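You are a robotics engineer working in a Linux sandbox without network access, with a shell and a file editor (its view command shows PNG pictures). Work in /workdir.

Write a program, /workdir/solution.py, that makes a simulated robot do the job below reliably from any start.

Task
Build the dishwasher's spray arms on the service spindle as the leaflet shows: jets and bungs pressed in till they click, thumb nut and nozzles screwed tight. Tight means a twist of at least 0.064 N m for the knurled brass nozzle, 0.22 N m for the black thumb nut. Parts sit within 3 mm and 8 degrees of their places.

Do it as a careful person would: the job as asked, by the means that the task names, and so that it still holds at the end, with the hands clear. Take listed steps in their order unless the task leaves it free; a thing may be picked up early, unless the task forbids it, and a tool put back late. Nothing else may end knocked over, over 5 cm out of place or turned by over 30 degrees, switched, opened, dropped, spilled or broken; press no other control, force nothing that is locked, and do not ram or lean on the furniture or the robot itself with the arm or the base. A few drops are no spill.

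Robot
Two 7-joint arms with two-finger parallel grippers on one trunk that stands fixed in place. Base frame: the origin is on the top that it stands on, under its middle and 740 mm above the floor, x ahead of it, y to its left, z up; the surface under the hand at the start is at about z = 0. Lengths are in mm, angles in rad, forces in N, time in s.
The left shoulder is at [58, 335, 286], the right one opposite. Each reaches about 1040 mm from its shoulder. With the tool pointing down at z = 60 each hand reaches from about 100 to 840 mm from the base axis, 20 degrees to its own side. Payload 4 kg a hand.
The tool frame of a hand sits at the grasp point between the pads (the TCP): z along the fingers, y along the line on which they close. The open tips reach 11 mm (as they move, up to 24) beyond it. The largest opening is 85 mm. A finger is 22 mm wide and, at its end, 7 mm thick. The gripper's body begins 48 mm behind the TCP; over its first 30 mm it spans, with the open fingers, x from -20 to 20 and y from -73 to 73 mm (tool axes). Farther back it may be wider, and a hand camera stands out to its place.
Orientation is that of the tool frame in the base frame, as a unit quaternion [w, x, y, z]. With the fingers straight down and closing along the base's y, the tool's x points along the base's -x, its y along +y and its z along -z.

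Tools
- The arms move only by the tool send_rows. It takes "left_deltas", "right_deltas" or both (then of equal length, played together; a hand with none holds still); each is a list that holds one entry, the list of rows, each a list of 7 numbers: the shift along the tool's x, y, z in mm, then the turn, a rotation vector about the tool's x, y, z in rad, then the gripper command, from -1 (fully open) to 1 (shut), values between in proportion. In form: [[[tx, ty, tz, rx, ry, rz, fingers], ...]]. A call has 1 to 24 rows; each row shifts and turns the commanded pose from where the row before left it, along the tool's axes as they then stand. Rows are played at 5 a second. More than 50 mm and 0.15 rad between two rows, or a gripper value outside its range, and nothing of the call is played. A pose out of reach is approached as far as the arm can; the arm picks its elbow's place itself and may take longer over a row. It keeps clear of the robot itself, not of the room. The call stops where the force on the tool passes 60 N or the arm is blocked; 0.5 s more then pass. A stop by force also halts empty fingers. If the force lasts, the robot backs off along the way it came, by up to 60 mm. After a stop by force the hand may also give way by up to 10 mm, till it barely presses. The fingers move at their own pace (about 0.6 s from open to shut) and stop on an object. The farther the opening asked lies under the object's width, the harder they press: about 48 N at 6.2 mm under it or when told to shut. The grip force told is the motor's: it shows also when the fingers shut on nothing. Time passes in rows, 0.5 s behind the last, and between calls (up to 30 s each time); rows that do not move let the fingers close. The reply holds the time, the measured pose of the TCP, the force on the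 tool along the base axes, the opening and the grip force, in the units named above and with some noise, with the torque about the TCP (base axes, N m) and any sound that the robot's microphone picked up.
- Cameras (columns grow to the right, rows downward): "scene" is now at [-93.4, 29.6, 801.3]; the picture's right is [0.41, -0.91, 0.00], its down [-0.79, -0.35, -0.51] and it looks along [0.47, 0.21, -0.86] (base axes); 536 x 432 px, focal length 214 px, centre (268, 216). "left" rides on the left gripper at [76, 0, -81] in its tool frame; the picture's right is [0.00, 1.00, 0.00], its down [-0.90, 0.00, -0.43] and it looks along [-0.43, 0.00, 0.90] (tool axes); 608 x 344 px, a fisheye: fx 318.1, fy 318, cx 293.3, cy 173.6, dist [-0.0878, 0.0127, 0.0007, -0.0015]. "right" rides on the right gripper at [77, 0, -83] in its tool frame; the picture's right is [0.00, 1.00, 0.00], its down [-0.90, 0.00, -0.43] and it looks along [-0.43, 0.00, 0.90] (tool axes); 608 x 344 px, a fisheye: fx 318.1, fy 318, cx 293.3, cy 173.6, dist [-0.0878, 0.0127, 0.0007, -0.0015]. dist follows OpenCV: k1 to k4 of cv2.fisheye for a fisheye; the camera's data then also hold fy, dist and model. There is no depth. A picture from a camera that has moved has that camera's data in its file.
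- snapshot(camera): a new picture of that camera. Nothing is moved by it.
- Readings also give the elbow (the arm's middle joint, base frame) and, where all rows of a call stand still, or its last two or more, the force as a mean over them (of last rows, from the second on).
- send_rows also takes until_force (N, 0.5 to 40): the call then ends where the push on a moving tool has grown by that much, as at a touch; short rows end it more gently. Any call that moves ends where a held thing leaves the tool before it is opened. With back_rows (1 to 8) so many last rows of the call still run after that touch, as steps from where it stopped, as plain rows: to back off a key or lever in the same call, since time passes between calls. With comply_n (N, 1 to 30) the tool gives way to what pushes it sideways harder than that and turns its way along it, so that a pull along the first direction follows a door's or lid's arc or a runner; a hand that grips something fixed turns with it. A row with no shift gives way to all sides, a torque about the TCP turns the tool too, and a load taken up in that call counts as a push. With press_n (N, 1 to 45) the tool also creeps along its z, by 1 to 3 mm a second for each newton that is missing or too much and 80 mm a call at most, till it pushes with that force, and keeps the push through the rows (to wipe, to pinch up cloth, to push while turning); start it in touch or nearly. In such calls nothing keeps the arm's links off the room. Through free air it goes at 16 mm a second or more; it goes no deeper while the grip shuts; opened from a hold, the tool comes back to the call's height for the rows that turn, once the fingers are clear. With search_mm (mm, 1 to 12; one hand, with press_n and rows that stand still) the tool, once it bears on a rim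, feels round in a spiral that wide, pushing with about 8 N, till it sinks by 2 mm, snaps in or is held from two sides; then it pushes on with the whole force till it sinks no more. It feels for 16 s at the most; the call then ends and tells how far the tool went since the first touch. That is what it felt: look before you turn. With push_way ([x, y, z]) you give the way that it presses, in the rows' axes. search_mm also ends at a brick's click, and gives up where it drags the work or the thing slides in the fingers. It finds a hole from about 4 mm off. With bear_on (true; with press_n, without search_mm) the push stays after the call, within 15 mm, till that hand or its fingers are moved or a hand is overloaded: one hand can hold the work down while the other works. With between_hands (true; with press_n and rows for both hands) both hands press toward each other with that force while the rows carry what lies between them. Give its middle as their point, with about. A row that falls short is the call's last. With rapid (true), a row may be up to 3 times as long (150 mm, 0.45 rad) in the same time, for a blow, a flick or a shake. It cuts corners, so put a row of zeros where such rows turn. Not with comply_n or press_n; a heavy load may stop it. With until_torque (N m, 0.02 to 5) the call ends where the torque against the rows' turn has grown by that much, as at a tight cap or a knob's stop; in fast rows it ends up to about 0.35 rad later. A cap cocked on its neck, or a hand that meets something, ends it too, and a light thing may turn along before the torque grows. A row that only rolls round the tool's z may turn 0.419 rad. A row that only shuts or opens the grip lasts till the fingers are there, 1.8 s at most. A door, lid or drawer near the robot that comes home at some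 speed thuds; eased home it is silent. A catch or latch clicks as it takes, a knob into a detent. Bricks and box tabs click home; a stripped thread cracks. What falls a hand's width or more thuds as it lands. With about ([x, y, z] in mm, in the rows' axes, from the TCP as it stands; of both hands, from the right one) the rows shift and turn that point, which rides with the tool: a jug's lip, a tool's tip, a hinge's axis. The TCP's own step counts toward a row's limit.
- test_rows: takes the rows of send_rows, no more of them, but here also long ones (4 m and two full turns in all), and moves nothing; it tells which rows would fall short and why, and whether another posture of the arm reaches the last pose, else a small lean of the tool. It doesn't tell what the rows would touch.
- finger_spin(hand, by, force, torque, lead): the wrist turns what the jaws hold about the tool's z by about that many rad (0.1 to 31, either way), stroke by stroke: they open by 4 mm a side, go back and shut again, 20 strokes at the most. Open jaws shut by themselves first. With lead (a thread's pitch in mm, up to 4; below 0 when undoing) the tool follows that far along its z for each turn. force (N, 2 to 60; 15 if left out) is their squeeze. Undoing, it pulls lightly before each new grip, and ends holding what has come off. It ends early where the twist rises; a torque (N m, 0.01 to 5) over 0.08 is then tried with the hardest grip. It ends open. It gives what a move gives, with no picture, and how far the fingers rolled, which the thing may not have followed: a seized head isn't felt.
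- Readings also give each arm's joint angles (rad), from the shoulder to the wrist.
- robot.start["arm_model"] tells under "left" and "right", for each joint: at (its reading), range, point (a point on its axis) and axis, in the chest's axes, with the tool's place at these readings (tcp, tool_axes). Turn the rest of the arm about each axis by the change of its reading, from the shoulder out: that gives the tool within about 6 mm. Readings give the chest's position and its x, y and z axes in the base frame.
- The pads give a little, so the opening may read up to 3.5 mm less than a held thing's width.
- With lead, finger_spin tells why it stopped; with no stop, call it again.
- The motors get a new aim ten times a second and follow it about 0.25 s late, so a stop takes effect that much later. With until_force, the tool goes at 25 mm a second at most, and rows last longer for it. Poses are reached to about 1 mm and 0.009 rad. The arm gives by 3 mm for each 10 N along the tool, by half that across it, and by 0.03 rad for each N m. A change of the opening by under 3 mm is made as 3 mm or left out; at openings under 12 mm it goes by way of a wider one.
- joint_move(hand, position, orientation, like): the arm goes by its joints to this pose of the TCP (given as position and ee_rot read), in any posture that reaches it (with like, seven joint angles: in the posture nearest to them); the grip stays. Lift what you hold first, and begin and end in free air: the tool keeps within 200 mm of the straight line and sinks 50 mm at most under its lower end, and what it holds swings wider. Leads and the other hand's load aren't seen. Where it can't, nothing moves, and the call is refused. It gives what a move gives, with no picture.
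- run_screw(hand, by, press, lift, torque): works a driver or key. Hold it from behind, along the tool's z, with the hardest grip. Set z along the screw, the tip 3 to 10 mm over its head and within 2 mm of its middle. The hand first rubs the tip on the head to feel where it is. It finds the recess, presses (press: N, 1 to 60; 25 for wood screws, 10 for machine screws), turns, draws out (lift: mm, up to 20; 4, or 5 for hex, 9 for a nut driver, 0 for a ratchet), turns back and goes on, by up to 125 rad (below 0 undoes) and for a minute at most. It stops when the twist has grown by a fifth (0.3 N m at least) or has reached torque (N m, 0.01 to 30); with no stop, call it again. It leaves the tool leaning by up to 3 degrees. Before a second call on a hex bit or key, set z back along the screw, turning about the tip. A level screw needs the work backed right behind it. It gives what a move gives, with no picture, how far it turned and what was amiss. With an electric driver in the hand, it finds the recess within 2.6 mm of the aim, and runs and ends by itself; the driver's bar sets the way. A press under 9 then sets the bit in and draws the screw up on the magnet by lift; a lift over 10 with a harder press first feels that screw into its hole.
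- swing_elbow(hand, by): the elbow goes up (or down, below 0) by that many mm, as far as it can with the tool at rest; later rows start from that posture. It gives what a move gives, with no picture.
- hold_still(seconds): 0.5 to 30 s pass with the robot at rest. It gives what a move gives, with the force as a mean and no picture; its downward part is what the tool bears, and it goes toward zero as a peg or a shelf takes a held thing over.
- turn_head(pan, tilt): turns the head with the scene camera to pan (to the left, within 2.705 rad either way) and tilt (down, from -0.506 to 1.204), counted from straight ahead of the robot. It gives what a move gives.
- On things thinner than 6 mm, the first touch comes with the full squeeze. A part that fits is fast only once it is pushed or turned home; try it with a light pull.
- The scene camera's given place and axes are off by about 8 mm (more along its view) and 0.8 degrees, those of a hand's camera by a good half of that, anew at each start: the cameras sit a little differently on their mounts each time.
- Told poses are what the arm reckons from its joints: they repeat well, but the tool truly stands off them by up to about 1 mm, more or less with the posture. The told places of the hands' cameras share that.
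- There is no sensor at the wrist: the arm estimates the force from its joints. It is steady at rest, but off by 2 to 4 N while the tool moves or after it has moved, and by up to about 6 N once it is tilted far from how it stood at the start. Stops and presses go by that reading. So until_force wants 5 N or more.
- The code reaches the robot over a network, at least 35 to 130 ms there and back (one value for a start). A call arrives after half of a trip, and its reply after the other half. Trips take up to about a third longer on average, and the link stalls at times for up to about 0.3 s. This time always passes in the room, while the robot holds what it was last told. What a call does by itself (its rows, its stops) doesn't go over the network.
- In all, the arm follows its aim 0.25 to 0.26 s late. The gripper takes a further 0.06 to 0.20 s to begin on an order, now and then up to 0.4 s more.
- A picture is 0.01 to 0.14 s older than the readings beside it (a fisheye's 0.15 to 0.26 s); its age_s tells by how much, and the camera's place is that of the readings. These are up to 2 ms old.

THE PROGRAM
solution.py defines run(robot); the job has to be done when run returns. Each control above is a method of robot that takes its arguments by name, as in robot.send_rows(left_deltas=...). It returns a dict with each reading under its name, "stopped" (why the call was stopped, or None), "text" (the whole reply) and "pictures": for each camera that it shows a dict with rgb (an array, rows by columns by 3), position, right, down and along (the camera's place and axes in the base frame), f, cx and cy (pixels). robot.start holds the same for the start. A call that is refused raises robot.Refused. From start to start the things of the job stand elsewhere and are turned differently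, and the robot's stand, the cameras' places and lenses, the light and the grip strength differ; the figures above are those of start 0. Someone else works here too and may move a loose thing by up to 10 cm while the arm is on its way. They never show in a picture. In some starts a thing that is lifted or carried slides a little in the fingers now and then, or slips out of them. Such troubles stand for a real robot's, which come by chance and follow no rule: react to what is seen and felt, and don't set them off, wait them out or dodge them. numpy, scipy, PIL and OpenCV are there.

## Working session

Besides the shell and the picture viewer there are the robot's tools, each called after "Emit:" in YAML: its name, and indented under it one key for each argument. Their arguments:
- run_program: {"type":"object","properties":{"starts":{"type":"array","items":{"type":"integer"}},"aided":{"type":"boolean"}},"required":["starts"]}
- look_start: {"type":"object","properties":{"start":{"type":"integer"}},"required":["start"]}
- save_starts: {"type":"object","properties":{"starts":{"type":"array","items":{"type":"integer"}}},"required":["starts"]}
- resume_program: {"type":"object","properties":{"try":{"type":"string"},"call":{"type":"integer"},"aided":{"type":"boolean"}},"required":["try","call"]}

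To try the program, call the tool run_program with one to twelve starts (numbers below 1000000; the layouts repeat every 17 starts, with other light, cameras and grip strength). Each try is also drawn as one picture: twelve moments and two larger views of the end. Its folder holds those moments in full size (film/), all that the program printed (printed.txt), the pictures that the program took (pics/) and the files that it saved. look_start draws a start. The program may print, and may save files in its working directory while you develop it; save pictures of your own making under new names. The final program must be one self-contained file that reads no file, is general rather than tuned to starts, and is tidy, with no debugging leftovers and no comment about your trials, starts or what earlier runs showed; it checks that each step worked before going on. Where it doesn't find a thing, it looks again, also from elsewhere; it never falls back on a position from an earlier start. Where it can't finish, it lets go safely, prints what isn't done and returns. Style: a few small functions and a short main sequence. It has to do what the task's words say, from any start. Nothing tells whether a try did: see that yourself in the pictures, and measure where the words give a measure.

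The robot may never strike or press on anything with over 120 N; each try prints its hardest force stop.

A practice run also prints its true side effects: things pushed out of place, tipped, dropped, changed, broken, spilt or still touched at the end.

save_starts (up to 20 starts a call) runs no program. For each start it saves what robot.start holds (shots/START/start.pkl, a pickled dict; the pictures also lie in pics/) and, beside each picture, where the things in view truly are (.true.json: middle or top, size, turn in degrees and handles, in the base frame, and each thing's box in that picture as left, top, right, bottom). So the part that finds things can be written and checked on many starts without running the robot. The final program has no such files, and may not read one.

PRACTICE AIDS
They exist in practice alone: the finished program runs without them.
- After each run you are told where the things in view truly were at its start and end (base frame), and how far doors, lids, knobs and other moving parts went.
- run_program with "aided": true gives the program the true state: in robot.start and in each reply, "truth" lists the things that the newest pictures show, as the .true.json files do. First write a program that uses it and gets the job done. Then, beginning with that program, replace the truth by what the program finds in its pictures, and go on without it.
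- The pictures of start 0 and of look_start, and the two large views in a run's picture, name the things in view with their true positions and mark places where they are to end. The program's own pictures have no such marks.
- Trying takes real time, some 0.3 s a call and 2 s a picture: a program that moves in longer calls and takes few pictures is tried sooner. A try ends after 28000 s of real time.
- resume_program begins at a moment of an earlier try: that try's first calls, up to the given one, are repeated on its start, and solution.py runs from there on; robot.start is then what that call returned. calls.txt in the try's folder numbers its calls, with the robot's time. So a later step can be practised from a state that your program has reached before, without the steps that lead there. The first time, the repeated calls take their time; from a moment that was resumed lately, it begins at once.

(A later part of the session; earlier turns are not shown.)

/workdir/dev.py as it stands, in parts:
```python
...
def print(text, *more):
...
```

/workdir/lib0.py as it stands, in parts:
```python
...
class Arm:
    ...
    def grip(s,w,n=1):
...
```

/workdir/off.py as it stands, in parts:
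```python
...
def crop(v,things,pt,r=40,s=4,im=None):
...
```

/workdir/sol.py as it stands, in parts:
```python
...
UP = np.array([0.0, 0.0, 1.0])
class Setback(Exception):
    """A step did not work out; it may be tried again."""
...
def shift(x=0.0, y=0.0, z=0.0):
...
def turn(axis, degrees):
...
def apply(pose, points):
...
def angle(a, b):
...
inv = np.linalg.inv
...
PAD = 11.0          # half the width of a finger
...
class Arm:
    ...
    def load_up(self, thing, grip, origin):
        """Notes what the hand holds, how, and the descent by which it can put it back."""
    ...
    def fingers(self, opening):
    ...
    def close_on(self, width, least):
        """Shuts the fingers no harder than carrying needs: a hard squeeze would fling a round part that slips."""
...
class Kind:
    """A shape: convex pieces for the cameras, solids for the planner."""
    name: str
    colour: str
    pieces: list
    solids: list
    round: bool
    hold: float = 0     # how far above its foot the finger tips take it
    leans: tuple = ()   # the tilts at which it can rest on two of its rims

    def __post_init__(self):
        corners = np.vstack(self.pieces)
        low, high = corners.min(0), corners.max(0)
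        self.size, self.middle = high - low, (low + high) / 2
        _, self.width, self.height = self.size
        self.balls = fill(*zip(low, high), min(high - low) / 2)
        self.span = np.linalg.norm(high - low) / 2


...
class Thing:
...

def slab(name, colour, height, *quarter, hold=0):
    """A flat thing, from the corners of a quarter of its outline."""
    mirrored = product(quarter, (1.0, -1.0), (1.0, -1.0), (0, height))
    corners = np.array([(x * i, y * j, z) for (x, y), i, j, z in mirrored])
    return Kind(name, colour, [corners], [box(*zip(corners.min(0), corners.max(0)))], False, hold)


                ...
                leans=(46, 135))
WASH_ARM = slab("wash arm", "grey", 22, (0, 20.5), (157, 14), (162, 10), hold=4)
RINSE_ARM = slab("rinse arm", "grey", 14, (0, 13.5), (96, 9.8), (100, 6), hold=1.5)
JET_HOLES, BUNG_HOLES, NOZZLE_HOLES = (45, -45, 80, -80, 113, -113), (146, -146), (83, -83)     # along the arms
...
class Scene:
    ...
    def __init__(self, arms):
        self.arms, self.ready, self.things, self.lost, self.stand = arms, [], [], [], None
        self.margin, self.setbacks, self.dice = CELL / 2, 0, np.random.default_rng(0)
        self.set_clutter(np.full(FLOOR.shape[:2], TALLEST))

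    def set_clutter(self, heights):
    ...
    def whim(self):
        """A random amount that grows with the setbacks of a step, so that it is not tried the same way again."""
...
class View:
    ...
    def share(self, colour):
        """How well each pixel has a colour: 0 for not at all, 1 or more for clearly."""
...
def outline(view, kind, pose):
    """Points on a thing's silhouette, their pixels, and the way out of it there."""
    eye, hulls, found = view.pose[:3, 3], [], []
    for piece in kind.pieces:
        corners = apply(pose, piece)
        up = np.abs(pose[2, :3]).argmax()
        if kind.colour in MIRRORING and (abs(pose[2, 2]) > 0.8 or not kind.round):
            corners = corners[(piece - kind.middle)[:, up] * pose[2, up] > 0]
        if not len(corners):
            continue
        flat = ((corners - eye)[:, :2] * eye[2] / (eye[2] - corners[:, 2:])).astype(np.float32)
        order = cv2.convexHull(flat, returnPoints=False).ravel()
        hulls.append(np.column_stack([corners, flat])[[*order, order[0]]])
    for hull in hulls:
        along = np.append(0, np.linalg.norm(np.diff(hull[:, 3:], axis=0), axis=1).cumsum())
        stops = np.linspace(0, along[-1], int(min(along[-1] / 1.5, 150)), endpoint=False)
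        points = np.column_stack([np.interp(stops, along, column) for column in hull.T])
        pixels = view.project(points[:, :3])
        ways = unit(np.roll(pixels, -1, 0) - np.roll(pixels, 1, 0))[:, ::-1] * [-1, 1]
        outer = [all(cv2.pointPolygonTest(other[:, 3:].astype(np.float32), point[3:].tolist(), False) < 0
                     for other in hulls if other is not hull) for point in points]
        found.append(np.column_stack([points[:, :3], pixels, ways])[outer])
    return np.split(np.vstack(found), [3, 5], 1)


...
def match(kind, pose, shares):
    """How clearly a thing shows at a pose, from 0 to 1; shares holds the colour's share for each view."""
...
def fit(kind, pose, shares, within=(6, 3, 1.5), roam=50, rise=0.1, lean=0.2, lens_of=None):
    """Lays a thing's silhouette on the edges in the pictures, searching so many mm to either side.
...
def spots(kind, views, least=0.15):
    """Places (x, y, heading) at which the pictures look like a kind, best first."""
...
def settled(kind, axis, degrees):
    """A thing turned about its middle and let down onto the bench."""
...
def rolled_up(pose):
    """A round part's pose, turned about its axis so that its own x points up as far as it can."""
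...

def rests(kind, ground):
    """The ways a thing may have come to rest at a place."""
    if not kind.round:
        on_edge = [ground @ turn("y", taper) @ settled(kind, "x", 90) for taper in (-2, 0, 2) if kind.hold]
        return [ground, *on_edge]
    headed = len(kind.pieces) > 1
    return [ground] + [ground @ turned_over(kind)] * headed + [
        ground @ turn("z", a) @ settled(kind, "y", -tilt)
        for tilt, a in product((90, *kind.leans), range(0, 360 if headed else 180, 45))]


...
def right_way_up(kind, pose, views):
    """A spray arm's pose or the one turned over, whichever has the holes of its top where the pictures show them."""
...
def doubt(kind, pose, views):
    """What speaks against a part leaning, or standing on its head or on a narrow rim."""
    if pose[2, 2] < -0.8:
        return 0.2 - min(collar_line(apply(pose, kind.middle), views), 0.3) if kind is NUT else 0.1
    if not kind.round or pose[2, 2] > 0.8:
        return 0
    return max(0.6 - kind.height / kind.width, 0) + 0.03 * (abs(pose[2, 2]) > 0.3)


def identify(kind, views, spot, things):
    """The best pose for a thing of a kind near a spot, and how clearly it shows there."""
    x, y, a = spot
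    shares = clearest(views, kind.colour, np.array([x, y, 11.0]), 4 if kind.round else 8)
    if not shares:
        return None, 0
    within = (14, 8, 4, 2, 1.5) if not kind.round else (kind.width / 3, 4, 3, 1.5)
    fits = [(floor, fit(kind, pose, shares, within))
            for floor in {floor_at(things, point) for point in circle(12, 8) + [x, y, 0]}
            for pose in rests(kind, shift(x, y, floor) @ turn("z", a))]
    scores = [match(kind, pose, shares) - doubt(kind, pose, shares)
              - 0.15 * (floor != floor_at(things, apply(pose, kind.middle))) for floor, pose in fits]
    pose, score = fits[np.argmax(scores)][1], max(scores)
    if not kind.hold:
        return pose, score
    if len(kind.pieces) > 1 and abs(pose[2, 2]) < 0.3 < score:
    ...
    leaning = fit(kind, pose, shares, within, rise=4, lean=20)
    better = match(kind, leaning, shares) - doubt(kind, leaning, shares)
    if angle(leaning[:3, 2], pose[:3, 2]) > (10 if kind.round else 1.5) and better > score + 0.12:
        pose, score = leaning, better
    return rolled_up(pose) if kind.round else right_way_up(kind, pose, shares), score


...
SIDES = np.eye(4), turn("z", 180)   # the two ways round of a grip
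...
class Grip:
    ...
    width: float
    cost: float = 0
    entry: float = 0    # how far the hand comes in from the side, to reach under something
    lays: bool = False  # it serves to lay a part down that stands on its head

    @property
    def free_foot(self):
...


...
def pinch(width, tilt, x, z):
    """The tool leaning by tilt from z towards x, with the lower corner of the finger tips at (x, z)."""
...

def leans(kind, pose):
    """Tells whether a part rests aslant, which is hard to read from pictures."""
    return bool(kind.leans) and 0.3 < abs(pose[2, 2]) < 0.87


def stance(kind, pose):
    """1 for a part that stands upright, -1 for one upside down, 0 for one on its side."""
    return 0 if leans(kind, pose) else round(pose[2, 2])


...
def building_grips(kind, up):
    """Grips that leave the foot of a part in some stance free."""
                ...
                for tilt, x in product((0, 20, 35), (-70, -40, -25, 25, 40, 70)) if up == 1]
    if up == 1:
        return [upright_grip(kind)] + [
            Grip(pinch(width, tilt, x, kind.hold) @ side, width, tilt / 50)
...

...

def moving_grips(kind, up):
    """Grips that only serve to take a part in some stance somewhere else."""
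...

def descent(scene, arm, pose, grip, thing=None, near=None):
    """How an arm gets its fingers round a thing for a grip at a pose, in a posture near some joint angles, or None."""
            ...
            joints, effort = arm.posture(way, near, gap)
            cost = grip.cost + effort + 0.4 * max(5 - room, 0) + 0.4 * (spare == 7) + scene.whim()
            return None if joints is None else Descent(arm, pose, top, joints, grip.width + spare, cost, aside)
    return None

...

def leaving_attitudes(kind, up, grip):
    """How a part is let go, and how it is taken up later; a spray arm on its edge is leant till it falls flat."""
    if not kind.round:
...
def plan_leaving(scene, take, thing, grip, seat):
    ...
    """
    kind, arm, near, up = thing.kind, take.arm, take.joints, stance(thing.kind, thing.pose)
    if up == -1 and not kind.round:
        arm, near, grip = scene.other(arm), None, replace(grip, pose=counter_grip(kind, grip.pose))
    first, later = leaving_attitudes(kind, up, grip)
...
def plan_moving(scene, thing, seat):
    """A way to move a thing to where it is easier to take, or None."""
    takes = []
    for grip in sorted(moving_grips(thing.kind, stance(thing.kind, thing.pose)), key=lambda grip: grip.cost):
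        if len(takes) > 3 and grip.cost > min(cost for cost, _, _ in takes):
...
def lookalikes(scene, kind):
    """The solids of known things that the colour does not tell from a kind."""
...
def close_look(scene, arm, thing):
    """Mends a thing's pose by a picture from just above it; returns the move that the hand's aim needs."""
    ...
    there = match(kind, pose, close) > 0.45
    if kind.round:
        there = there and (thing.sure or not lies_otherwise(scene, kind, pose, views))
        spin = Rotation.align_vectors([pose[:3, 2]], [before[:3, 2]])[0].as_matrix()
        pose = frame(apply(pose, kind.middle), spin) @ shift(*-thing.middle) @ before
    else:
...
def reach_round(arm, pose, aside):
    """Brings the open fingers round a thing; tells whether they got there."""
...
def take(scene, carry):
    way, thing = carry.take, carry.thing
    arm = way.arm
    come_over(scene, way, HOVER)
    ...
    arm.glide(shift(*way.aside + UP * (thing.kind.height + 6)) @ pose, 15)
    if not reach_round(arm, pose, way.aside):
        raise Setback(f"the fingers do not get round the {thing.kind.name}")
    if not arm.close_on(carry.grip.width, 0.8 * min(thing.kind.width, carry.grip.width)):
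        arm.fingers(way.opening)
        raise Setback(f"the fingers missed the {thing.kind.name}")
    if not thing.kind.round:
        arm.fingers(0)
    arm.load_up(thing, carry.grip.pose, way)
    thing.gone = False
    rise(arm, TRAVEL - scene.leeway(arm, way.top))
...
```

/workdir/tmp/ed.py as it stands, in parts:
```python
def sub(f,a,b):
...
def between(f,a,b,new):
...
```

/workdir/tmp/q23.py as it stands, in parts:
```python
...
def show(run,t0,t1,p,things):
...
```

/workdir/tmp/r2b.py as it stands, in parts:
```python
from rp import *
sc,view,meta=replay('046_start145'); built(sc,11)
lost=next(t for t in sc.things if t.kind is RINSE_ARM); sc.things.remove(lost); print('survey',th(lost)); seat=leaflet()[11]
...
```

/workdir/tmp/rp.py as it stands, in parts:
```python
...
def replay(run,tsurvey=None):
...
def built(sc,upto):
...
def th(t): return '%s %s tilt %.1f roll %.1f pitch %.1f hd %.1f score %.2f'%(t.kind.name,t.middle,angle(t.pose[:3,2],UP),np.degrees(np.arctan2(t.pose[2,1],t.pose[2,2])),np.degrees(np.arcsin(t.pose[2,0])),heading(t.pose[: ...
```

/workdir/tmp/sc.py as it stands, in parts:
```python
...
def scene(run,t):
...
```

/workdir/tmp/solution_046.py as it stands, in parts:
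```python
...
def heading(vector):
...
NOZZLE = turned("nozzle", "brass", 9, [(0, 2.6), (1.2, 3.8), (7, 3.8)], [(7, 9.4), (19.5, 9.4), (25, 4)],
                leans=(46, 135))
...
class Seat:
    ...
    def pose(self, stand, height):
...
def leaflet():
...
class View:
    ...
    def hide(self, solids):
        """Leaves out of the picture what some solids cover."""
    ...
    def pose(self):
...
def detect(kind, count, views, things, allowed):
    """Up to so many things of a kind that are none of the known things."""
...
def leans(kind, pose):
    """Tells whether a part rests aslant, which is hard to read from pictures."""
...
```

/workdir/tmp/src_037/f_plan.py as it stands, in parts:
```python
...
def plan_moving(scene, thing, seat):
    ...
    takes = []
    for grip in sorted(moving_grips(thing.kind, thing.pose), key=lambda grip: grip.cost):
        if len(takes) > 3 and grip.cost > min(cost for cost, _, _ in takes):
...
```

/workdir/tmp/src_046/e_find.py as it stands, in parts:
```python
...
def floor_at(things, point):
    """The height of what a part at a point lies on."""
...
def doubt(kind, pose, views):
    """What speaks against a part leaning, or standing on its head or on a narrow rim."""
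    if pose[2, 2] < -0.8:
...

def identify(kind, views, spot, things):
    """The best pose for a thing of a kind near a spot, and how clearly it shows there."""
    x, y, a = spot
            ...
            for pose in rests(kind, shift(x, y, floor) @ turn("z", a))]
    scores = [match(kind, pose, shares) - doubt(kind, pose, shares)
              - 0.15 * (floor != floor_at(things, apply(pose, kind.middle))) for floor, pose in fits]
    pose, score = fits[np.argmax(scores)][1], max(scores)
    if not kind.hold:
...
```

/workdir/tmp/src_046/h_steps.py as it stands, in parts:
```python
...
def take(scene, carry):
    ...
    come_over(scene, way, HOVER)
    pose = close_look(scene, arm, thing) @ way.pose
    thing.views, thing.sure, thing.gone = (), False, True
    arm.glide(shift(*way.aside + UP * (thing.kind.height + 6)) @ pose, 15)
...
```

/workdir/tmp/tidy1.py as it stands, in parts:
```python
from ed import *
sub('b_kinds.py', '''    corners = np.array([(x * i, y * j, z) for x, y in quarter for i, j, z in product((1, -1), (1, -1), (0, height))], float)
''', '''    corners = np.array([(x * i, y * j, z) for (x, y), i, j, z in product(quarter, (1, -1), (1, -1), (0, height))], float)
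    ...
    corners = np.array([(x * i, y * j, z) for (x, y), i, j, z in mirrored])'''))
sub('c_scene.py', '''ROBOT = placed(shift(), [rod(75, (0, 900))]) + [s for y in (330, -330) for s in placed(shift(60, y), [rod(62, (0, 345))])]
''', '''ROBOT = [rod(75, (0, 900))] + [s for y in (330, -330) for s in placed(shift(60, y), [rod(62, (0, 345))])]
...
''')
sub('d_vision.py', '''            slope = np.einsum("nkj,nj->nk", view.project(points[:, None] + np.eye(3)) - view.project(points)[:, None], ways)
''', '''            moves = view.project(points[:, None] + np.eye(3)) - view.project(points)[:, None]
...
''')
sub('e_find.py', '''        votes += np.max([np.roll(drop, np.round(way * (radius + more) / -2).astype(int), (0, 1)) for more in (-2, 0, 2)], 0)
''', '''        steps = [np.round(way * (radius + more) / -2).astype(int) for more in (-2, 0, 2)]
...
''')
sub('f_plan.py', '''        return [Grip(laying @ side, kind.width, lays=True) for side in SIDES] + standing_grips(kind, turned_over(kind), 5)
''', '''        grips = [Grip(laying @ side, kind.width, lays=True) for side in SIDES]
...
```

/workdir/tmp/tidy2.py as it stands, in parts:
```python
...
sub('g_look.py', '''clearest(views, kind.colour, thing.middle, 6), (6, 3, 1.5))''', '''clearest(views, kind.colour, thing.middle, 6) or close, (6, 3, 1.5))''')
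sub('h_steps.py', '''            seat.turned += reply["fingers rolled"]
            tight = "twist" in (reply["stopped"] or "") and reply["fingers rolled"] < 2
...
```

```bash
cd /workdir
cat > tmp/r3.py <<'E'
from rp import *
sc,view,meta=replay('046_start152')
for t in sc.things:
    if t.kind is NOZZLE: print('survey',th(t),heading(-t.pose[:3,2]))
noz=[t for t in sc.things if t.kind is NOZZLE]; seat=leaflet()[13]
ims=[]
for ks in (100,),(110,114),(128,),(138,141),(145,),(155,158),(171,175),(178,),(188,191),(195,):
    V=[view(k) for k in ks]
    ims+=[crop(V[0],[],(380,40,15),45,3)]
    if len(ks)>1:
        for v in V: v.hide(sc.fixtures)
        f=detect(NOZZLE,2,V,[t for t in sc.things if t not in noz],partial(in_work_area,sc,noz[0].middle,150))
        print(ks,[(th(t),round(heading(-t.pose[:3,2]))) for t in f])
im=np.vstack([np.hstack(ims[:5]),np.hstack(ims[5:])]); cv2.imwrite('tmp/m1.png',im[:,:,::-1])
E
python3 tmp/r3.py; sed -n 62,92p runs/046_start152/calls.txt | tr '\n' ';'
```

```text
survey nozzle [387.83  66.47  17.4 ] tilt 90.0 roll 180.0 pitch 90.0 hd 148.9 score 0.83 -31.12318907589705
survey nozzle [362.65  17.44  17.4 ] tilt 90.0 roll 0.0 pitch 90.0 hd -140.5 score 0.71 -140.5392708558386
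(110, 114) [('nozzle [363.27  17.75  17.4 ] tilt 90.0 roll -0.0 pitch 90.0 hd -141.8 score 0.68', -142)]
(138, 141) [('nozzle [362.52  16.92  17.37] tilt 90.0 roll -180.0 pitch 90.0 hd 38.4 score 0.71', -142)]
(155, 158) [('nozzle [362.94  17.42  17.4 ] tilt 90.0 roll 180.0 pitch 90.0 hd 38.5 score 0.74', -141)]
(171, 175) [('nozzle [362.5   16.86  17.38] tilt 90.0 roll -180.0 pitch 90.0 hd 39.9 score 0.76', -140)]
(188, 191) [('nozzle [362.16  17.13  17.4 ] tilt 90.0 roll 180.0 pitch 90.0 hd 40.1 score 0.81', -140)]
62 166.2 s snapshot;63 167.5 s send_rows;64 169.8 s send_rows;65 171.0 s send_rows;66 172.0 s send_rows;67 173.2 s send_rows;68 175.2 s joint_move;69 177.1 s joint_move;70 178.9 s joint_move;71 180.8 s joint_move;72 181.8 s send_rows;73 183.4 s send_rows;74 184.6 s send_rows;75 185.6 s send_rows;76 187.5 s send_rows;77 194.0 s joint_move;78 195.6 s send_rows;79 195.9 s snapshot;80 197.2 s send_rows;81 199.4 s send_rows;82 201.1 s send_rows;83 202.1 s send_rows;84 203.2 s send_rows;85 205.1 s send_rows;86 208.7 s joint_move;87 209.9 s send_rows;88 210.3 s snapshot;89 215.5 s joint_move;90 216.3 s send_rows;91 216.7 s snapshot;92 224.3 s joint_move;
```

View /workdir/tmp/m1.png

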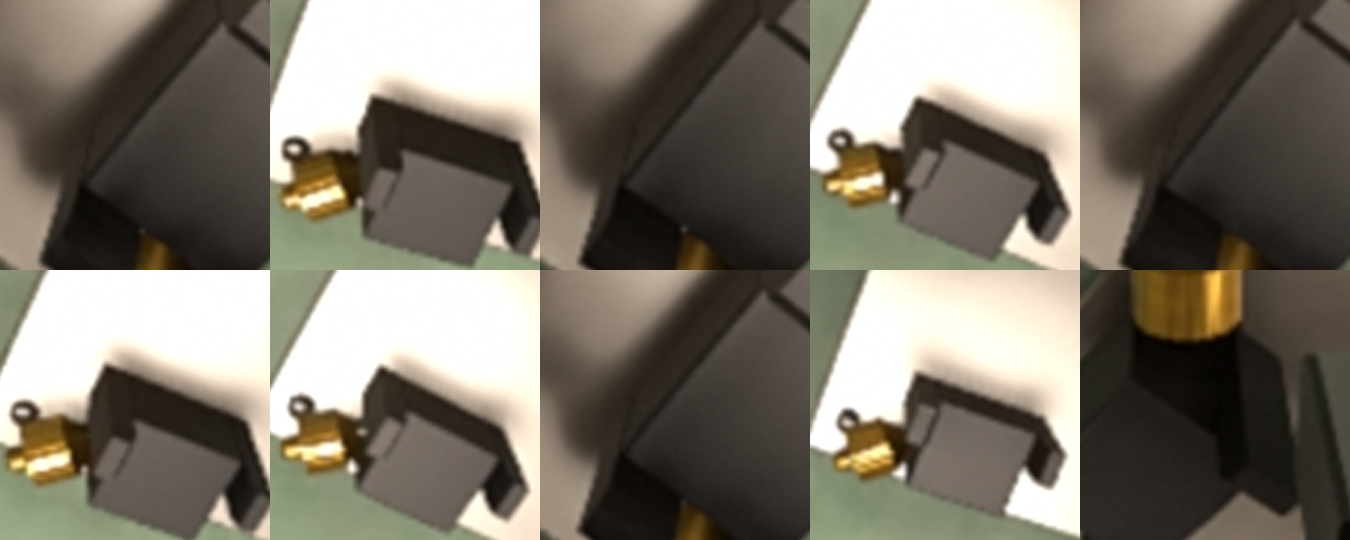

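```bash
cd /workdir/tmp && cat > e46.py <<'E'
from ed import *
# kinds
sub('b_kinds.py', "    leans: tuple = ()   # the tilts at which it can rest on two of its rims\n", "    leans: tuple = ()   # the tilts at which it may rest aslant\n")
sub('b_kinds.py', "def slab(name, colour, height, *quarter, hold=0):", "def slab(name, colour, height, *quarter, hold=0, leans=()):")
sub('b_kinds.py', "corners.max(0)))], False, hold)", "corners.max(0)))], False, hold, leans)")
sub('b_kinds.py', "(162, 10), hold=4)", "(162, 10), hold=4, leans=(45, -45))")
sub('b_kinds.py', "(100, 6), hold=1.5)", "(100, 6), hold=1.5, leans=(45, -45))")
# silhouette of all faces that look up
sub('d_vision.py', '''        up = np.abs(pose[2, :3]).argmax()
''', '')
sub('d_vision.py', '''            corners = corners[(piece - kind.middle)[:, up] * pose[2, up] > 0]
''', '''            corners = corners[((piece - kind.middle) * np.round(pose[2, :3]) > 0).any(1)]
''')
# finding
sub('e_find.py', '''        return [ground, *on_edge]
''', '''        return [ground, *on_edge, *(ground @ settled(kind, "x", roll) for roll in kind.leans)]
''')
sub('e_find.py', '''def rests(kind, ground):
''', '''def leans(kind, pose):
    """Tells whether a part rests aslant, which is hard to read from pictures."""
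    if not kind.round:
        return 0.1 < abs(pose[2, 1]) < 0.95
    return bool(kind.leans) and 0.3 < abs(pose[2, 2]) < 0.87


def rests(kind, ground):
''')
sub('f_plan.py', '''def leans(kind, pose):
    """Tells whether a part rests aslant, which is hard to read from pictures."""
    return bool(kind.leans) and 0.3 < abs(pose[2, 2]) < 0.87


''', '')
sub('e_find.py', '''    if pose[2, 2] < -0.8:
        return 0.2''', '''    if not kind.round:
        return 0.1 * leans(kind, pose)
    if pose[2, 2] < -0.8:
        return 0.2''')
sub('e_find.py', '''    if not kind.round or pose[2, 2] > 0.8:
''', '''    if pose[2, 2] > 0.8:
''')
sub('e_find.py', '''    better = match(kind, leaning, shares) - doubt(kind, leaning, shares)
''', '''    sunk = -apply(leaning, np.vstack(kind.pieces))[:, 2].min()
    if sunk > 1:
        leaning = fit(kind, shift(z=sunk) @ leaning, shares, (3, 1.5))
    better = match(kind, leaning, shares) - doubt(kind, leaning, shares)
''')
sub('e_find.py', '''    return rolled_up(pose) if kind.round else right_way_up(kind, pose, shares), score
''', '''    if kind.round:
        return rolled_up(pose), score
    return pose if leans(kind, pose) else right_way_up(kind, pose, shares), score
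''')
# planning
sub('f_plan.py', '''    lays: bool = False  # it serves to lay a part down that stands on its head
''', '''    lays: bool = False  # it serves to lay a part down that stands on its head
    give: float = 0     # how much narrower the thing may get by turning between the fingers
''')
between('f_plan.py', 'def moving_grips(kind, up):', '    if up == 1:\n        return building_grips(kind, up) + standing', '''def roll_of(pose):
    """How far a spray arm is rolled about its length."""
    return np.degrees(np.arctan2(abs(pose[2, 1]), pose[2, 2]))


def rolled_grips(kind, pose):
    """Grips from straight above on a spray arm that does not lie on its underside."""
    attitude, aslant = settled(kind, "x", roll_of(pose)), leans(kind, pose)
    _, width, height = np.ptp(apply(attitude, kind.pieces[0]), axis=0)
    tips, give = (3, width - kind.height) if aslant else (height - 12, 0)
    return [Grip(inv(attitude) @ pinch(width, 0, x + PAD, tips) @ side, width, abs(x) / 30, give=give)
            for x, side in product((20, -20, 40, -40, 70, -70, 85, -85), SIDES)]


def moving_grips(kind, pose):
    """Grips that only serve to take a part somewhere else."""
    up = stance(kind, pose)
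    if not kind.round:
        return building_grips(kind, up) or rolled_grips(kind, pose)
''')
sub('f_plan.py', "moving_grips(thing.kind, stance(thing.kind, thing.pose))", "moving_grips(thing.kind, thing.pose)")
sub('f_plan.py', '''def leaving_attitudes(kind, up, grip):''', '''def leaving_attitudes(kind, pose, grip):''')
sub('f_plan.py', '''    if not kind.round:
        return settled(kind, "x", 45 * (up == 0)), np.eye(4)
''', '''    up = stance(kind, pose)
    if not kind.round:
        return settled(kind, "x", roll_of(pose) if leans(kind, pose) else 45 * (up == 0)), np.eye(4)
''')
sub('f_plan.py', '''    kind, arm, near, up = thing.kind, take.arm, take.joints, stance(thing.kind, thing.pose)
    if up == -1 and not kind.round:
''', '''    kind, arm, near = thing.kind, take.arm, take.joints
    if stance(kind, thing.pose) == -1 and not kind.round:
''')
sub('f_plan.py', "leaving_attitudes(kind, up, grip)\n", "leaving_attitudes(kind, thing.pose, grip)\n")
sub('f_plan.py', "0.4 * (spare == 7) + scene.whim()\n", "0.4 * (spare == 7) + scene.whim()\n            cost += 2 * sum(alike(pose, miss) for miss in scene.misses)\n")
sub('f_plan.py', '''def descent(scene, arm, pose''', '''def alike(a, b):
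    """Tells whether two tool poses put the fingers in about the same place."""
    return np.linalg.norm((a - b)[:3, 3]) < 6 and a[:3, 2] @ b[:3, 2] > 0.99 and abs(a[:3, 1] @ b[:3, 1]) > 0.98


def descent(scene, arm, pose''')
sub('c_scene.py', '''np.random.default_rng(0)
''', '''np.random.default_rng(0)
        self.misses = []    # the tool poses at which the fingers did not get their part
''')
sub('h_steps.py', '''    if not reach_round(arm, pose, way.aside):
        raise Setback(f"the fingers do not get round the {thing.kind.name}")
    if not arm.close_on(carry.grip.width, 0.8 * min(thing.kind.width, carry.grip.width)):
        arm.fingers(way.opening)
        raise''', '''    least = 0.8 * min(thing.kind.width, grip.width - grip.give)
    if not (reach_round(arm, pose, way.aside) and arm.close_on(grip.width, least)):
        scene.misses.append(pose)
        arm.fingers(way.opening)
        raise''')
sub('h_steps.py', "    way, thing = carry.take, carry.thing\n", "    way, thing, grip = carry.take, carry.thing, carry.grip\n")
sub('h_steps.py', "    arm.load_up(thing, carry.grip.pose, way)\n", "    arm.load_up(thing, grip.pose, way)\n")
E
python3 e46.py && cd .. && sh build.sh && awk 'length > 120' sol.py | wc -l && python3 tmp/r1.py && cat > tmp/r4.py <<'E'
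from rp import *
sc,view,meta=replay('046_start145'); built(sc,11)
lost=next(t for t in sc.things if t.kind is RINSE_ARM); sc.things.remove(lost); seat=leaflet()[11]
for ks in (503,506),(509,512),(559,562),(584,587),(503,506,509,512),(1128,503,506):
    V=[view(k) for k in ks]
    for v in V: v.hide(sc.fixtures+lookalikes(sc,RINSE_ARM))
    sp=[s for s in spots(RINSE_ARM,V) if np.hypot(s[0]-423,s[1]-375)<100]
    p,s=identify(RINSE_ARM,V,sp[0],sc.things); t=Thing(RINSE_ARM,p,score=s)
    sc.things.append(t); c=plan_moving(sc,t,seat); sc.things.pop()
    print(ks,th(t),c and (c.take.pose[:3,3],round(angle(c.take.pose[:3,2],-UP)),round(c.grip.width)))
E
python3 tmp/r4.py
```

```text
0
survey rinse arm [ 487.35 -261.48    6.97] tilt 0.1 roll -0.0 pitch -0.1 hd -36.1 score 0.82
(533, 537) ['rinse arm [ 494.6  -255.45    6.9 ] tilt 0.1 roll 0.1 pitch 0.0 hd -29.5 score 0.62']
   build True move True
(540, 543) ['rinse arm [ 495.3 -254.9    6.9] tilt 0.0 roll 0.0 pitch 0.0 hd -29.4 score 0.68']
   build True move True
(546, 549) ['rinse arm [ 495.02 -255.17    6.92] tilt 0.0 roll 0.0 pitch 0.0 hd -29.6 score 0.65']
   build True move True
(552, 556) ['rinse arm [ 495.35 -255.03    6.91] tilt 0.1 roll -0.0 pitch 0.1 hd -29.7 score 0.72']
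   build True move True
(571, 574) ['rinse arm [ 506.32 -189.65    6.89] tilt 0.0 roll -0.0 pitch 0.0 hd 2.6 score 0.75']
   build True move True
(503, 506) rinse arm [423.22 367.92  13.49] tilt 90.0 roll 90.0 pitch -2.0 hd 14.6 score 0.36 (array([443.43, 373.18,  38.47]), 2, 14)
(509, 512) rinse arm [422.67 367.61  13.5 ] tilt 90.0 roll 90.0 pitch -0.0 hd 13.6 score 0.35 (array([442.12, 372.31,  39.19]), 0, 14)
(559, 562) rinse arm [423.14 367.37  13.5 ] tilt 90.0 roll 90.0 pitch -0.0 hd 13.6 score 0.37 (array([442.59, 372.08,  39.18]), 0, 14)
(584, 587) rinse arm [422.73 367.3   13.47] tilt 90.0 roll 90.0 pitch 2.0 hd 11.8 score 0.68 (array([441.42, 371.21,  39.85]), 2, 14)
(503, 506, 509, 512) rinse arm [422.41 367.65  13.5 ] tilt 90.0 roll 90.0 pitch -0.0 hd 13.6 score 0.35 (array([441.86, 372.33,  39.19]), 0, 14)
(1128, 503, 506) rinse arm [423.13 367.65  13.51] tilt 90.0 roll 90.0 pitch -2.0 hd 14.4 score 0.26 (array([443.35, 372.84,  38.5 ]), 2, 14)
```

```bash
cd /workdir && cat > tmp/r5.py <<'E'
from rp import *
sc,view,meta=replay('046_start145'); built(sc,11)
V=[view(k) for k in (503,506,584,1128)]
for v in V: v.hide(sc.fixtures)
def at(roll): return shift(423,375,15)@turn('z',13)@turn('x',roll)@shift(z=-7)
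sh={v:v.share('grey') for v in V}
for roll in range(-90,91,15): print(roll,[round(match(RINSE_ARM,at(roll),{v:sh[v]}),2) for v in V], [round(match(RINSE_ARM,fit(RINSE_ARM,at(roll),{v:sh[v]},(4,2,1.5)),{v:sh[v]}),2) for v in V])
rows=[[crop(v,[(RINSE_ARM,at(-45))],(423,375,15),80,2) for v in V],[crop(v,[],(423,375,15),80,2,im=np.dstack([np.uint8(np.clip(sh[v],0,1)*200*v.seen+50*v.seen)]*3)) for v in V]]
cv2.imwrite('tmp/m1.png',np.vstack([np.hstack(r) for r in rows])[:,:,::-1])
E
python3 tmp/r5.py
```

```text
-90 [np.float64(0.16), np.float64(0.02), np.float64(0.02), np.float64(0.04)] [np.float64(0.25), np.float64(0.58), np.float64(0.7), np.float64(0.26)]
-75 [np.float64(0.04), np.float64(0.04), np.float64(0.07), np.float64(0.0)] [np.float64(0.16), np.float64(0.67), np.float64(0.73), np.float64(0.09)]
-60 [np.float64(0.17), np.float64(0.1), np.float64(0.18), np.float64(0.11)] [np.float64(0.27), np.float64(0.69), np.float64(0.7), np.float64(0.31)]
-45 [np.float64(0.19), np.float64(0.36), np.float64(0.31), np.float64(0.2)] [np.float64(0.29), np.float64(0.45), np.float64(0.4), np.float64(0.33)]
-30 [np.float64(0.24), np.float64(0.01), np.float64(0.01), np.float64(0.08)] [np.float64(0.5), np.float64(0.33), np.float64(0.36), np.float64(0.25)]
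-15 [np.float64(0.12), np.float64(0.03), np.float64(0.01), np.float64(0.07)] [np.float64(0.5), np.float64(0.51), np.float64(0.64), np.float64(0.2)]
0 [np.float64(0.12), np.float64(0.03), np.float64(0.03), np.float64(0.09)] [np.float64(0.19), np.float64(0.41), np.float64(0.42), np.float64(0.2)]
15 [np.float64(0.06), np.float64(0.18), np.float64(0.21), np.float64(0.19)] [np.float64(0.15), np.float64(0.29), np.float64(0.37), np.float64(0.22)]
30 [np.float64(0.05), np.float64(0.26), np.float64(0.31), np.float64(0.14)] [np.float64(0.34), np.float64(0.35), np.float64(0.35), np.float64(0.22)]
45 [np.float64(0.16), np.float64(0.1), np.float64(0.13), np.float64(0.11)] [np.float64(0.42), np.float64(0.37), np.float64(0.21), np.float64(0.32)]
60 [np.float64(0.24), np.float64(0.07), np.float64(0.11), np.float64(0.12)] [np.float64(0.39), np.float64(0.12), np.float64(0.13), np.float64(0.26)]
75 [np.float64(0.18), np.float64(0.02), np.float64(0.01), np.float64(0.17)] [np.float64(0.14), np.float64(0.02), np.float64(0.55), np.float64(0.29)]
90 [np.float64(0.16), np.float64(0.02), np.float64(0.02), np.float64(0.04)] [np.float64(0.25), np.float64(0.58), np.float64(0.7), np.float64(0.26)]
```

View /workdir/tmp/m1.png

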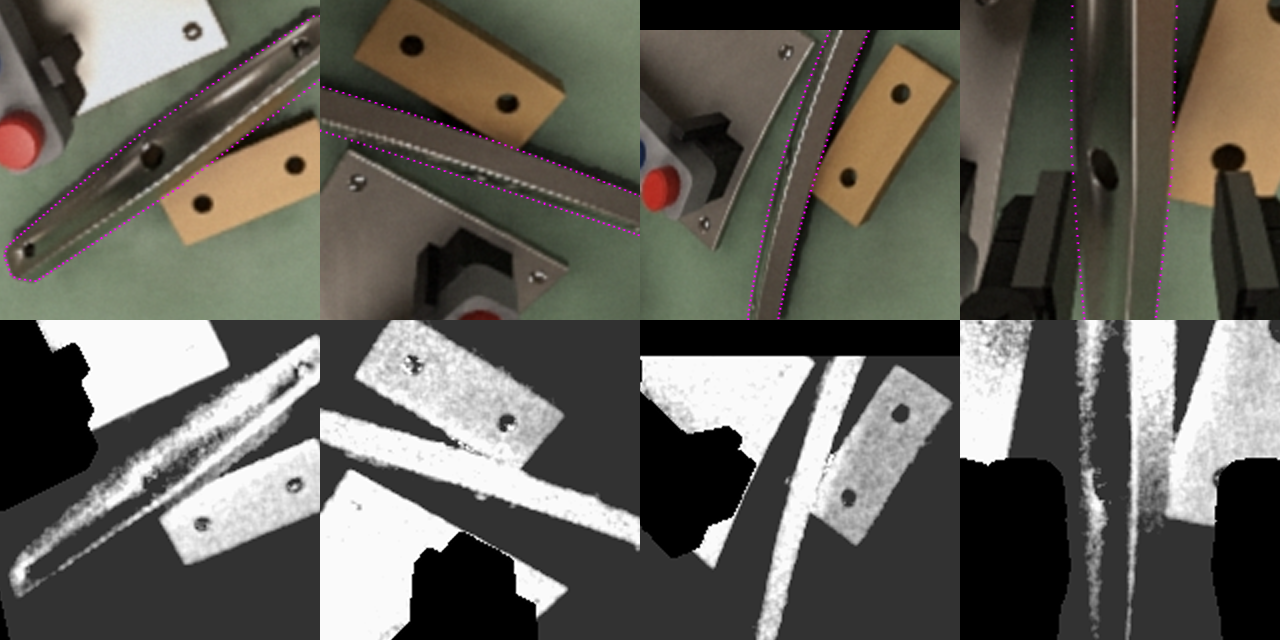

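```bash
cd /workdir/tmp && cat > e47.py <<'E'
from ed import *
sub('e_find.py', '''    if not kind.round:
        return 0.1 * leans(kind, pose)
    if pose[2, 2] < -0.8:
        return 0.2''', '''    if pose[2, 2] < -0.8:
        return 0.2''')
sub('e_find.py', '''"""What speaks against a part leaning,''', '''"""What speaks against a round part leaning,''')
sub('e_find.py', '''def identify(kind, views, spot, things):
''', '''def rating(kind, pose, shares):
    """How likely a pose is; the slanting faces of a spray arm mirror the bench, so little of them need show."""
    score = match(kind, pose, shares)
    if kind.round:
        return score - doubt(kind, pose, shares)
    return max(score - 0.1, 0.4 + score / 3) if leans(kind, pose) else score


def identify(kind, views, spot, things):
''')
sub('e_find.py', '''    scores = [match(kind, pose, shares) - doubt(kind, pose, shares)
              - 0.15 * (floor != floor_at(things, apply(pose, kind.middle))) for floor, pose in fits]
''', '''    scores = [rating(kind, pose, shares) - 0.15 * (floor != floor_at(things, apply(pose, kind.middle)))
              for floor, pose in fits]
''')
sub('e_find.py', "    better = match(kind, leaning, shares) - doubt(kind, leaning, shares)\n", "    better = rating(kind, leaning, shares)\n")
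sub('h_steps.py', "    pose = close_look(scene, arm, thing) @ way.pose\n", "    pose = way.pose if grip.give else close_look(scene, arm, thing) @ way.pose\n")
E
python3 e47.py && cd .. && sh build.sh && python3 tmp/r4.py && python3 tmp/r1.py | grep rinse
```

```text
(503, 506) rinse arm [421.14 377.38  14.52] tilt 45.0 roll 45.0 pitch -0.0 hd 13.3 score 0.54 (array([503.87, 396.89,  26.59]), 0, 29)
(509, 512) rinse arm [421.31 377.49  14.52] tilt 45.0 roll 45.0 pitch -0.0 hd 13.2 score 0.53 (array([504.06, 396.96,  26.54]), 0, 29)
(559, 562) rinse arm [421.16 377.37  14.51] tilt 45.0 roll 45.0 pitch -0.1 hd 13.2 score 0.54 (array([503.92, 396.81,  26.49]), 0, 29)
(584, 587) rinse arm [422.73 367.3   13.47] tilt 90.0 roll 90.0 pitch 2.0 hd 11.8 score 0.68 (array([441.42, 371.21,  39.85]), 2, 14)
(503, 506, 509, 512) rinse arm [421.26 377.45  14.54] tilt 45.0 roll 45.0 pitch -0.0 hd 13.2 score 0.53 (array([504.01, 396.92,  26.56]), 0, 29)
(1128, 503, 506) rinse arm [422.35 373.68  14.46] tilt 45.0 roll -45.0 pitch -0.1 hd 13.7 score 0.51 (array([354.35, 357.16,  26.62]), 0, 29)
survey rinse arm [ 487.35 -261.48    6.97] tilt 0.1 roll -0.0 pitch -0.1 hd -36.1 score 0.82
(533, 537) ['rinse arm [ 494.6  -255.45    6.9 ] tilt 0.1 roll 0.1 pitch 0.0 hd -29.5 score 0.62']
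(540, 543) ['rinse arm [ 495.3 -254.9    6.9] tilt 0.0 roll 0.0 pitch 0.0 hd -29.4 score 0.68']
(546, 549) ['rinse arm [ 495.02 -255.17    6.92] tilt 0.0 roll 0.0 pitch 0.0 hd -29.6 score 0.65']
(552, 556) ['rinse arm [ 495.35 -255.03    6.91] tilt 0.1 roll -0.0 pitch 0.1 hd -29.7 score 0.72']
(571, 574) ['rinse arm [ 506.32 -189.65    6.89] tilt 0.0 roll -0.0 pitch 0.0 hd 2.6 score 0.75']
```

```bash
cd /workdir && ls && cmp solution.py tmp/solution_046.py && echo same && wc -l solution.py sol.py && diff <(cat solution.py) sol.py | head -400
```

```text
__pycache__
ba0.py
build.sh
core.py
core2.py
core3.py
dev.py
drop.py
ex1.py
kin0.py
lg.sh
lib0.py
meas.py
mk.sh
mkd.sh
mont.py
mv.py
off.py
ov.py
pics
runs
shots
sol.py
solution.py
src
st.py
start0
tmp
vis0.py
vw.py
same
  1775 solution.py
  1809 sol.py
  3584 total
359c359
<     leans: tuple = ()   # the tilts at which it can rest on two of its rims
---
>     leans: tuple = ()   # the tilts at which it may rest aslant
400c400
< def slab(name, colour, height, *quarter, hold=0):
---
> def slab(name, colour, height, *quarter, hold=0, leans=()):
404c404
<     return Kind(name, colour, [corners], [box(*zip(corners.min(0), corners.max(0)))], False, hold)
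---
>     return Kind(name, colour, [corners], [box(*zip(corners.min(0), corners.max(0)))], False, hold, leans)
414,415c414,415
< WASH_ARM = slab("wash arm", "grey", 22, (0, 20.5), (157, 14), (162, 10), hold=4)
< RINSE_ARM = slab("rinse arm", "grey", 14, (0, 13.5), (96, 9.8), (100, 6), hold=1.5)
---
> WASH_ARM = slab("wash arm", "grey", 22, (0, 20.5), (157, 14), (162, 10), hold=4, leans=(45, -45))
> RINSE_ARM = slab("rinse arm", "grey", 14, (0, 13.5), (96, 9.8), (100, 6), hold=1.5, leans=(45, -45))
492a493
>         self.misses = []    # the tool poses at which the fingers did not get their part
697d697
<         up = np.abs(pose[2, :3]).argmax()
699c699
<             corners = corners[(piece - kind.middle)[:, up] * pose[2, up] > 0]
---
>             corners = corners[((piece - kind.middle) * np.round(pose[2, :3]) > 0).any(1)]
845a846,852
> def leans(kind, pose):
>     """Tells whether a part rests aslant, which is hard to read from pictures."""
>     if not kind.round:
>         return 0.1 < abs(pose[2, 1]) < 0.95
>     return bool(kind.leans) and 0.3 < abs(pose[2, 2]) < 0.87
> 
> 
850c857
<         return [ground, *on_edge]
---
>         return [ground, *on_edge, *(ground @ settled(kind, "x", roll) for roll in kind.leans)]
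905c912
<     """What speaks against a part leaning, or standing on its head or on a narrow rim."""
---
>     """What speaks against a round part leaning, or standing on its head or on a narrow rim."""
908c915
<     if not kind.round or pose[2, 2] > 0.8:
---
>     if pose[2, 2] > 0.8:
912a920,927
> def rating(kind, pose, shares):
>     """How likely a pose is; the slanting faces of a spray arm mirror the bench, so little of them need show."""
>     score = match(kind, pose, shares)
>     if kind.round:
>         return score - doubt(kind, pose, shares)
>     return max(score - 0.1, 0.4 + score / 3) if leans(kind, pose) else score
> 
> 
923,924c938,939
<     scores = [match(kind, pose, shares) - doubt(kind, pose, shares)
<               - 0.15 * (floor != floor_at(things, apply(pose, kind.middle))) for floor, pose in fits]
---
>     scores = [rating(kind, pose, shares) - 0.15 * (floor != floor_at(things, apply(pose, kind.middle)))
>               for floor, pose in fits]
931c946,949
<     better = match(kind, leaning, shares) - doubt(kind, leaning, shares)
---
>     sunk = -apply(leaning, np.vstack(kind.pieces))[:, 2].min()
>     if sunk > 1:
>         leaning = fit(kind, shift(z=sunk) @ leaning, shares, (3, 1.5))
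>     better = rating(kind, leaning, shares)
934c952,954
<     return rolled_up(pose) if kind.round else right_way_up(kind, pose, shares), score
---
>     if kind.round:
>         return rolled_up(pose), score
>     return pose if leans(kind, pose) else right_way_up(kind, pose, shares), score
989a1010
>     give: float = 0     # how much narrower the thing may get by turning between the fingers
1018,1022d1038
< def leans(kind, pose):
<     """Tells whether a part rests aslant, which is hard to read from pictures."""
<     return bool(kind.leans) and 0.3 < abs(pose[2, 2]) < 0.87
< 
< 
1060,1061c1076,1092
< def moving_grips(kind, up):
<     """Grips that only serve to take a part in some stance somewhere else."""
---
> def roll_of(pose):
>     """How far a spray arm is rolled about its length."""
>     return np.degrees(np.arctan2(abs(pose[2, 1]), pose[2, 2]))
> 
> 
> def rolled_grips(kind, pose):
>     """Grips from straight above on a spray arm that does not lie on its underside."""
>     attitude, aslant = settled(kind, "x", roll_of(pose)), leans(kind, pose)
>     _, width, height = np.ptp(apply(attitude, kind.pieces[0]), axis=0)
>     tips, give = (3, width - kind.height) if aslant else (height - 12, 0)
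>     return [Grip(inv(attitude) @ pinch(width, 0, x + PAD, tips) @ side, width, abs(x) / 30, give=give)
>             for x, side in product((20, -20, 40, -40, 70, -70, 85, -85), SIDES)]
> 
> 
> def moving_grips(kind, pose):
>     """Grips that only serve to take a part somewhere else."""
>     up = stance(kind, pose)
1063,1067c1094
<         if up == 1:
<             return building_grips(kind, up)
<         roll, width, height = (180, kind.width, kind.height) if up else (90, kind.height, kind.width)
<         return [Grip(inv(settled(kind, "x", roll)) @ pinch(width, 0, x + PAD, height - 12) @ side, width, abs(x) / 30)
<                 for x, side in product((20, -20, 40, -40, 70, -70), SIDES)]
---
>         return building_grips(kind, up) or rolled_grips(kind, pose)
1087a1115,1119
> def alike(a, b):
>     """Tells whether two tool poses put the fingers in about the same place."""
>     return np.linalg.norm((a - b)[:3, 3]) < 6 and a[:3, 2] @ b[:3, 2] > 0.99 and abs(a[:3, 1] @ b[:3, 1]) > 0.98
> 
> 
1104a1137
>             cost += 2 * sum(alike(pose, miss) for miss in scene.misses)
1167c1200
< def leaving_attitudes(kind, up, grip):
---
> def leaving_attitudes(kind, pose, grip):
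1168a1202
>     up = stance(kind, pose)
1170c1204
<         return settled(kind, "x", 45 * (up == 0)), np.eye(4)
---
>         return settled(kind, "x", roll_of(pose) if leans(kind, pose) else 45 * (up == 0)), np.eye(4)
1186,1187c1220,1221
<     kind, arm, near, up = thing.kind, take.arm, take.joints, stance(thing.kind, thing.pose)
<     if up == -1 and not kind.round:
---
>     kind, arm, near = thing.kind, take.arm, take.joints
>     if stance(kind, thing.pose) == -1 and not kind.round:
1189c1223
<     first, later = leaving_attitudes(kind, up, grip)
---
>     first, later = leaving_attitudes(kind, thing.pose, grip)
1224c1258
<     for grip in sorted(moving_grips(thing.kind, stance(thing.kind, thing.pose)), key=lambda grip: grip.cost):
---
>     for grip in sorted(moving_grips(thing.kind, thing.pose), key=lambda grip: grip.cost):
1462c1496
<     way, thing = carry.take, carry.thing
---
>     way, thing, grip = carry.take, carry.thing, carry.grip
1465c1499
<     pose = close_look(scene, arm, thing) @ way.pose
---
>     pose = way.pose if grip.give else close_look(scene, arm, thing) @ way.pose
1468,1470c1502,1504
<     if not reach_round(arm, pose, way.aside):
<         raise Setback(f"the fingers do not get round the {thing.kind.name}")
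<     if not arm.close_on(carry.grip.width, 0.8 * min(thing.kind.width, carry.grip.width)):
---
>     least = 0.8 * min(thing.kind.width, grip.width - grip.give)
>     if not (reach_round(arm, pose, way.aside) and arm.close_on(grip.width, least)):
>         scene.misses.append(pose)
1475c1509
<     arm.load_up(thing, carry.grip.pose, way)
---
>     arm.load_up(thing, grip.pose, way)
```

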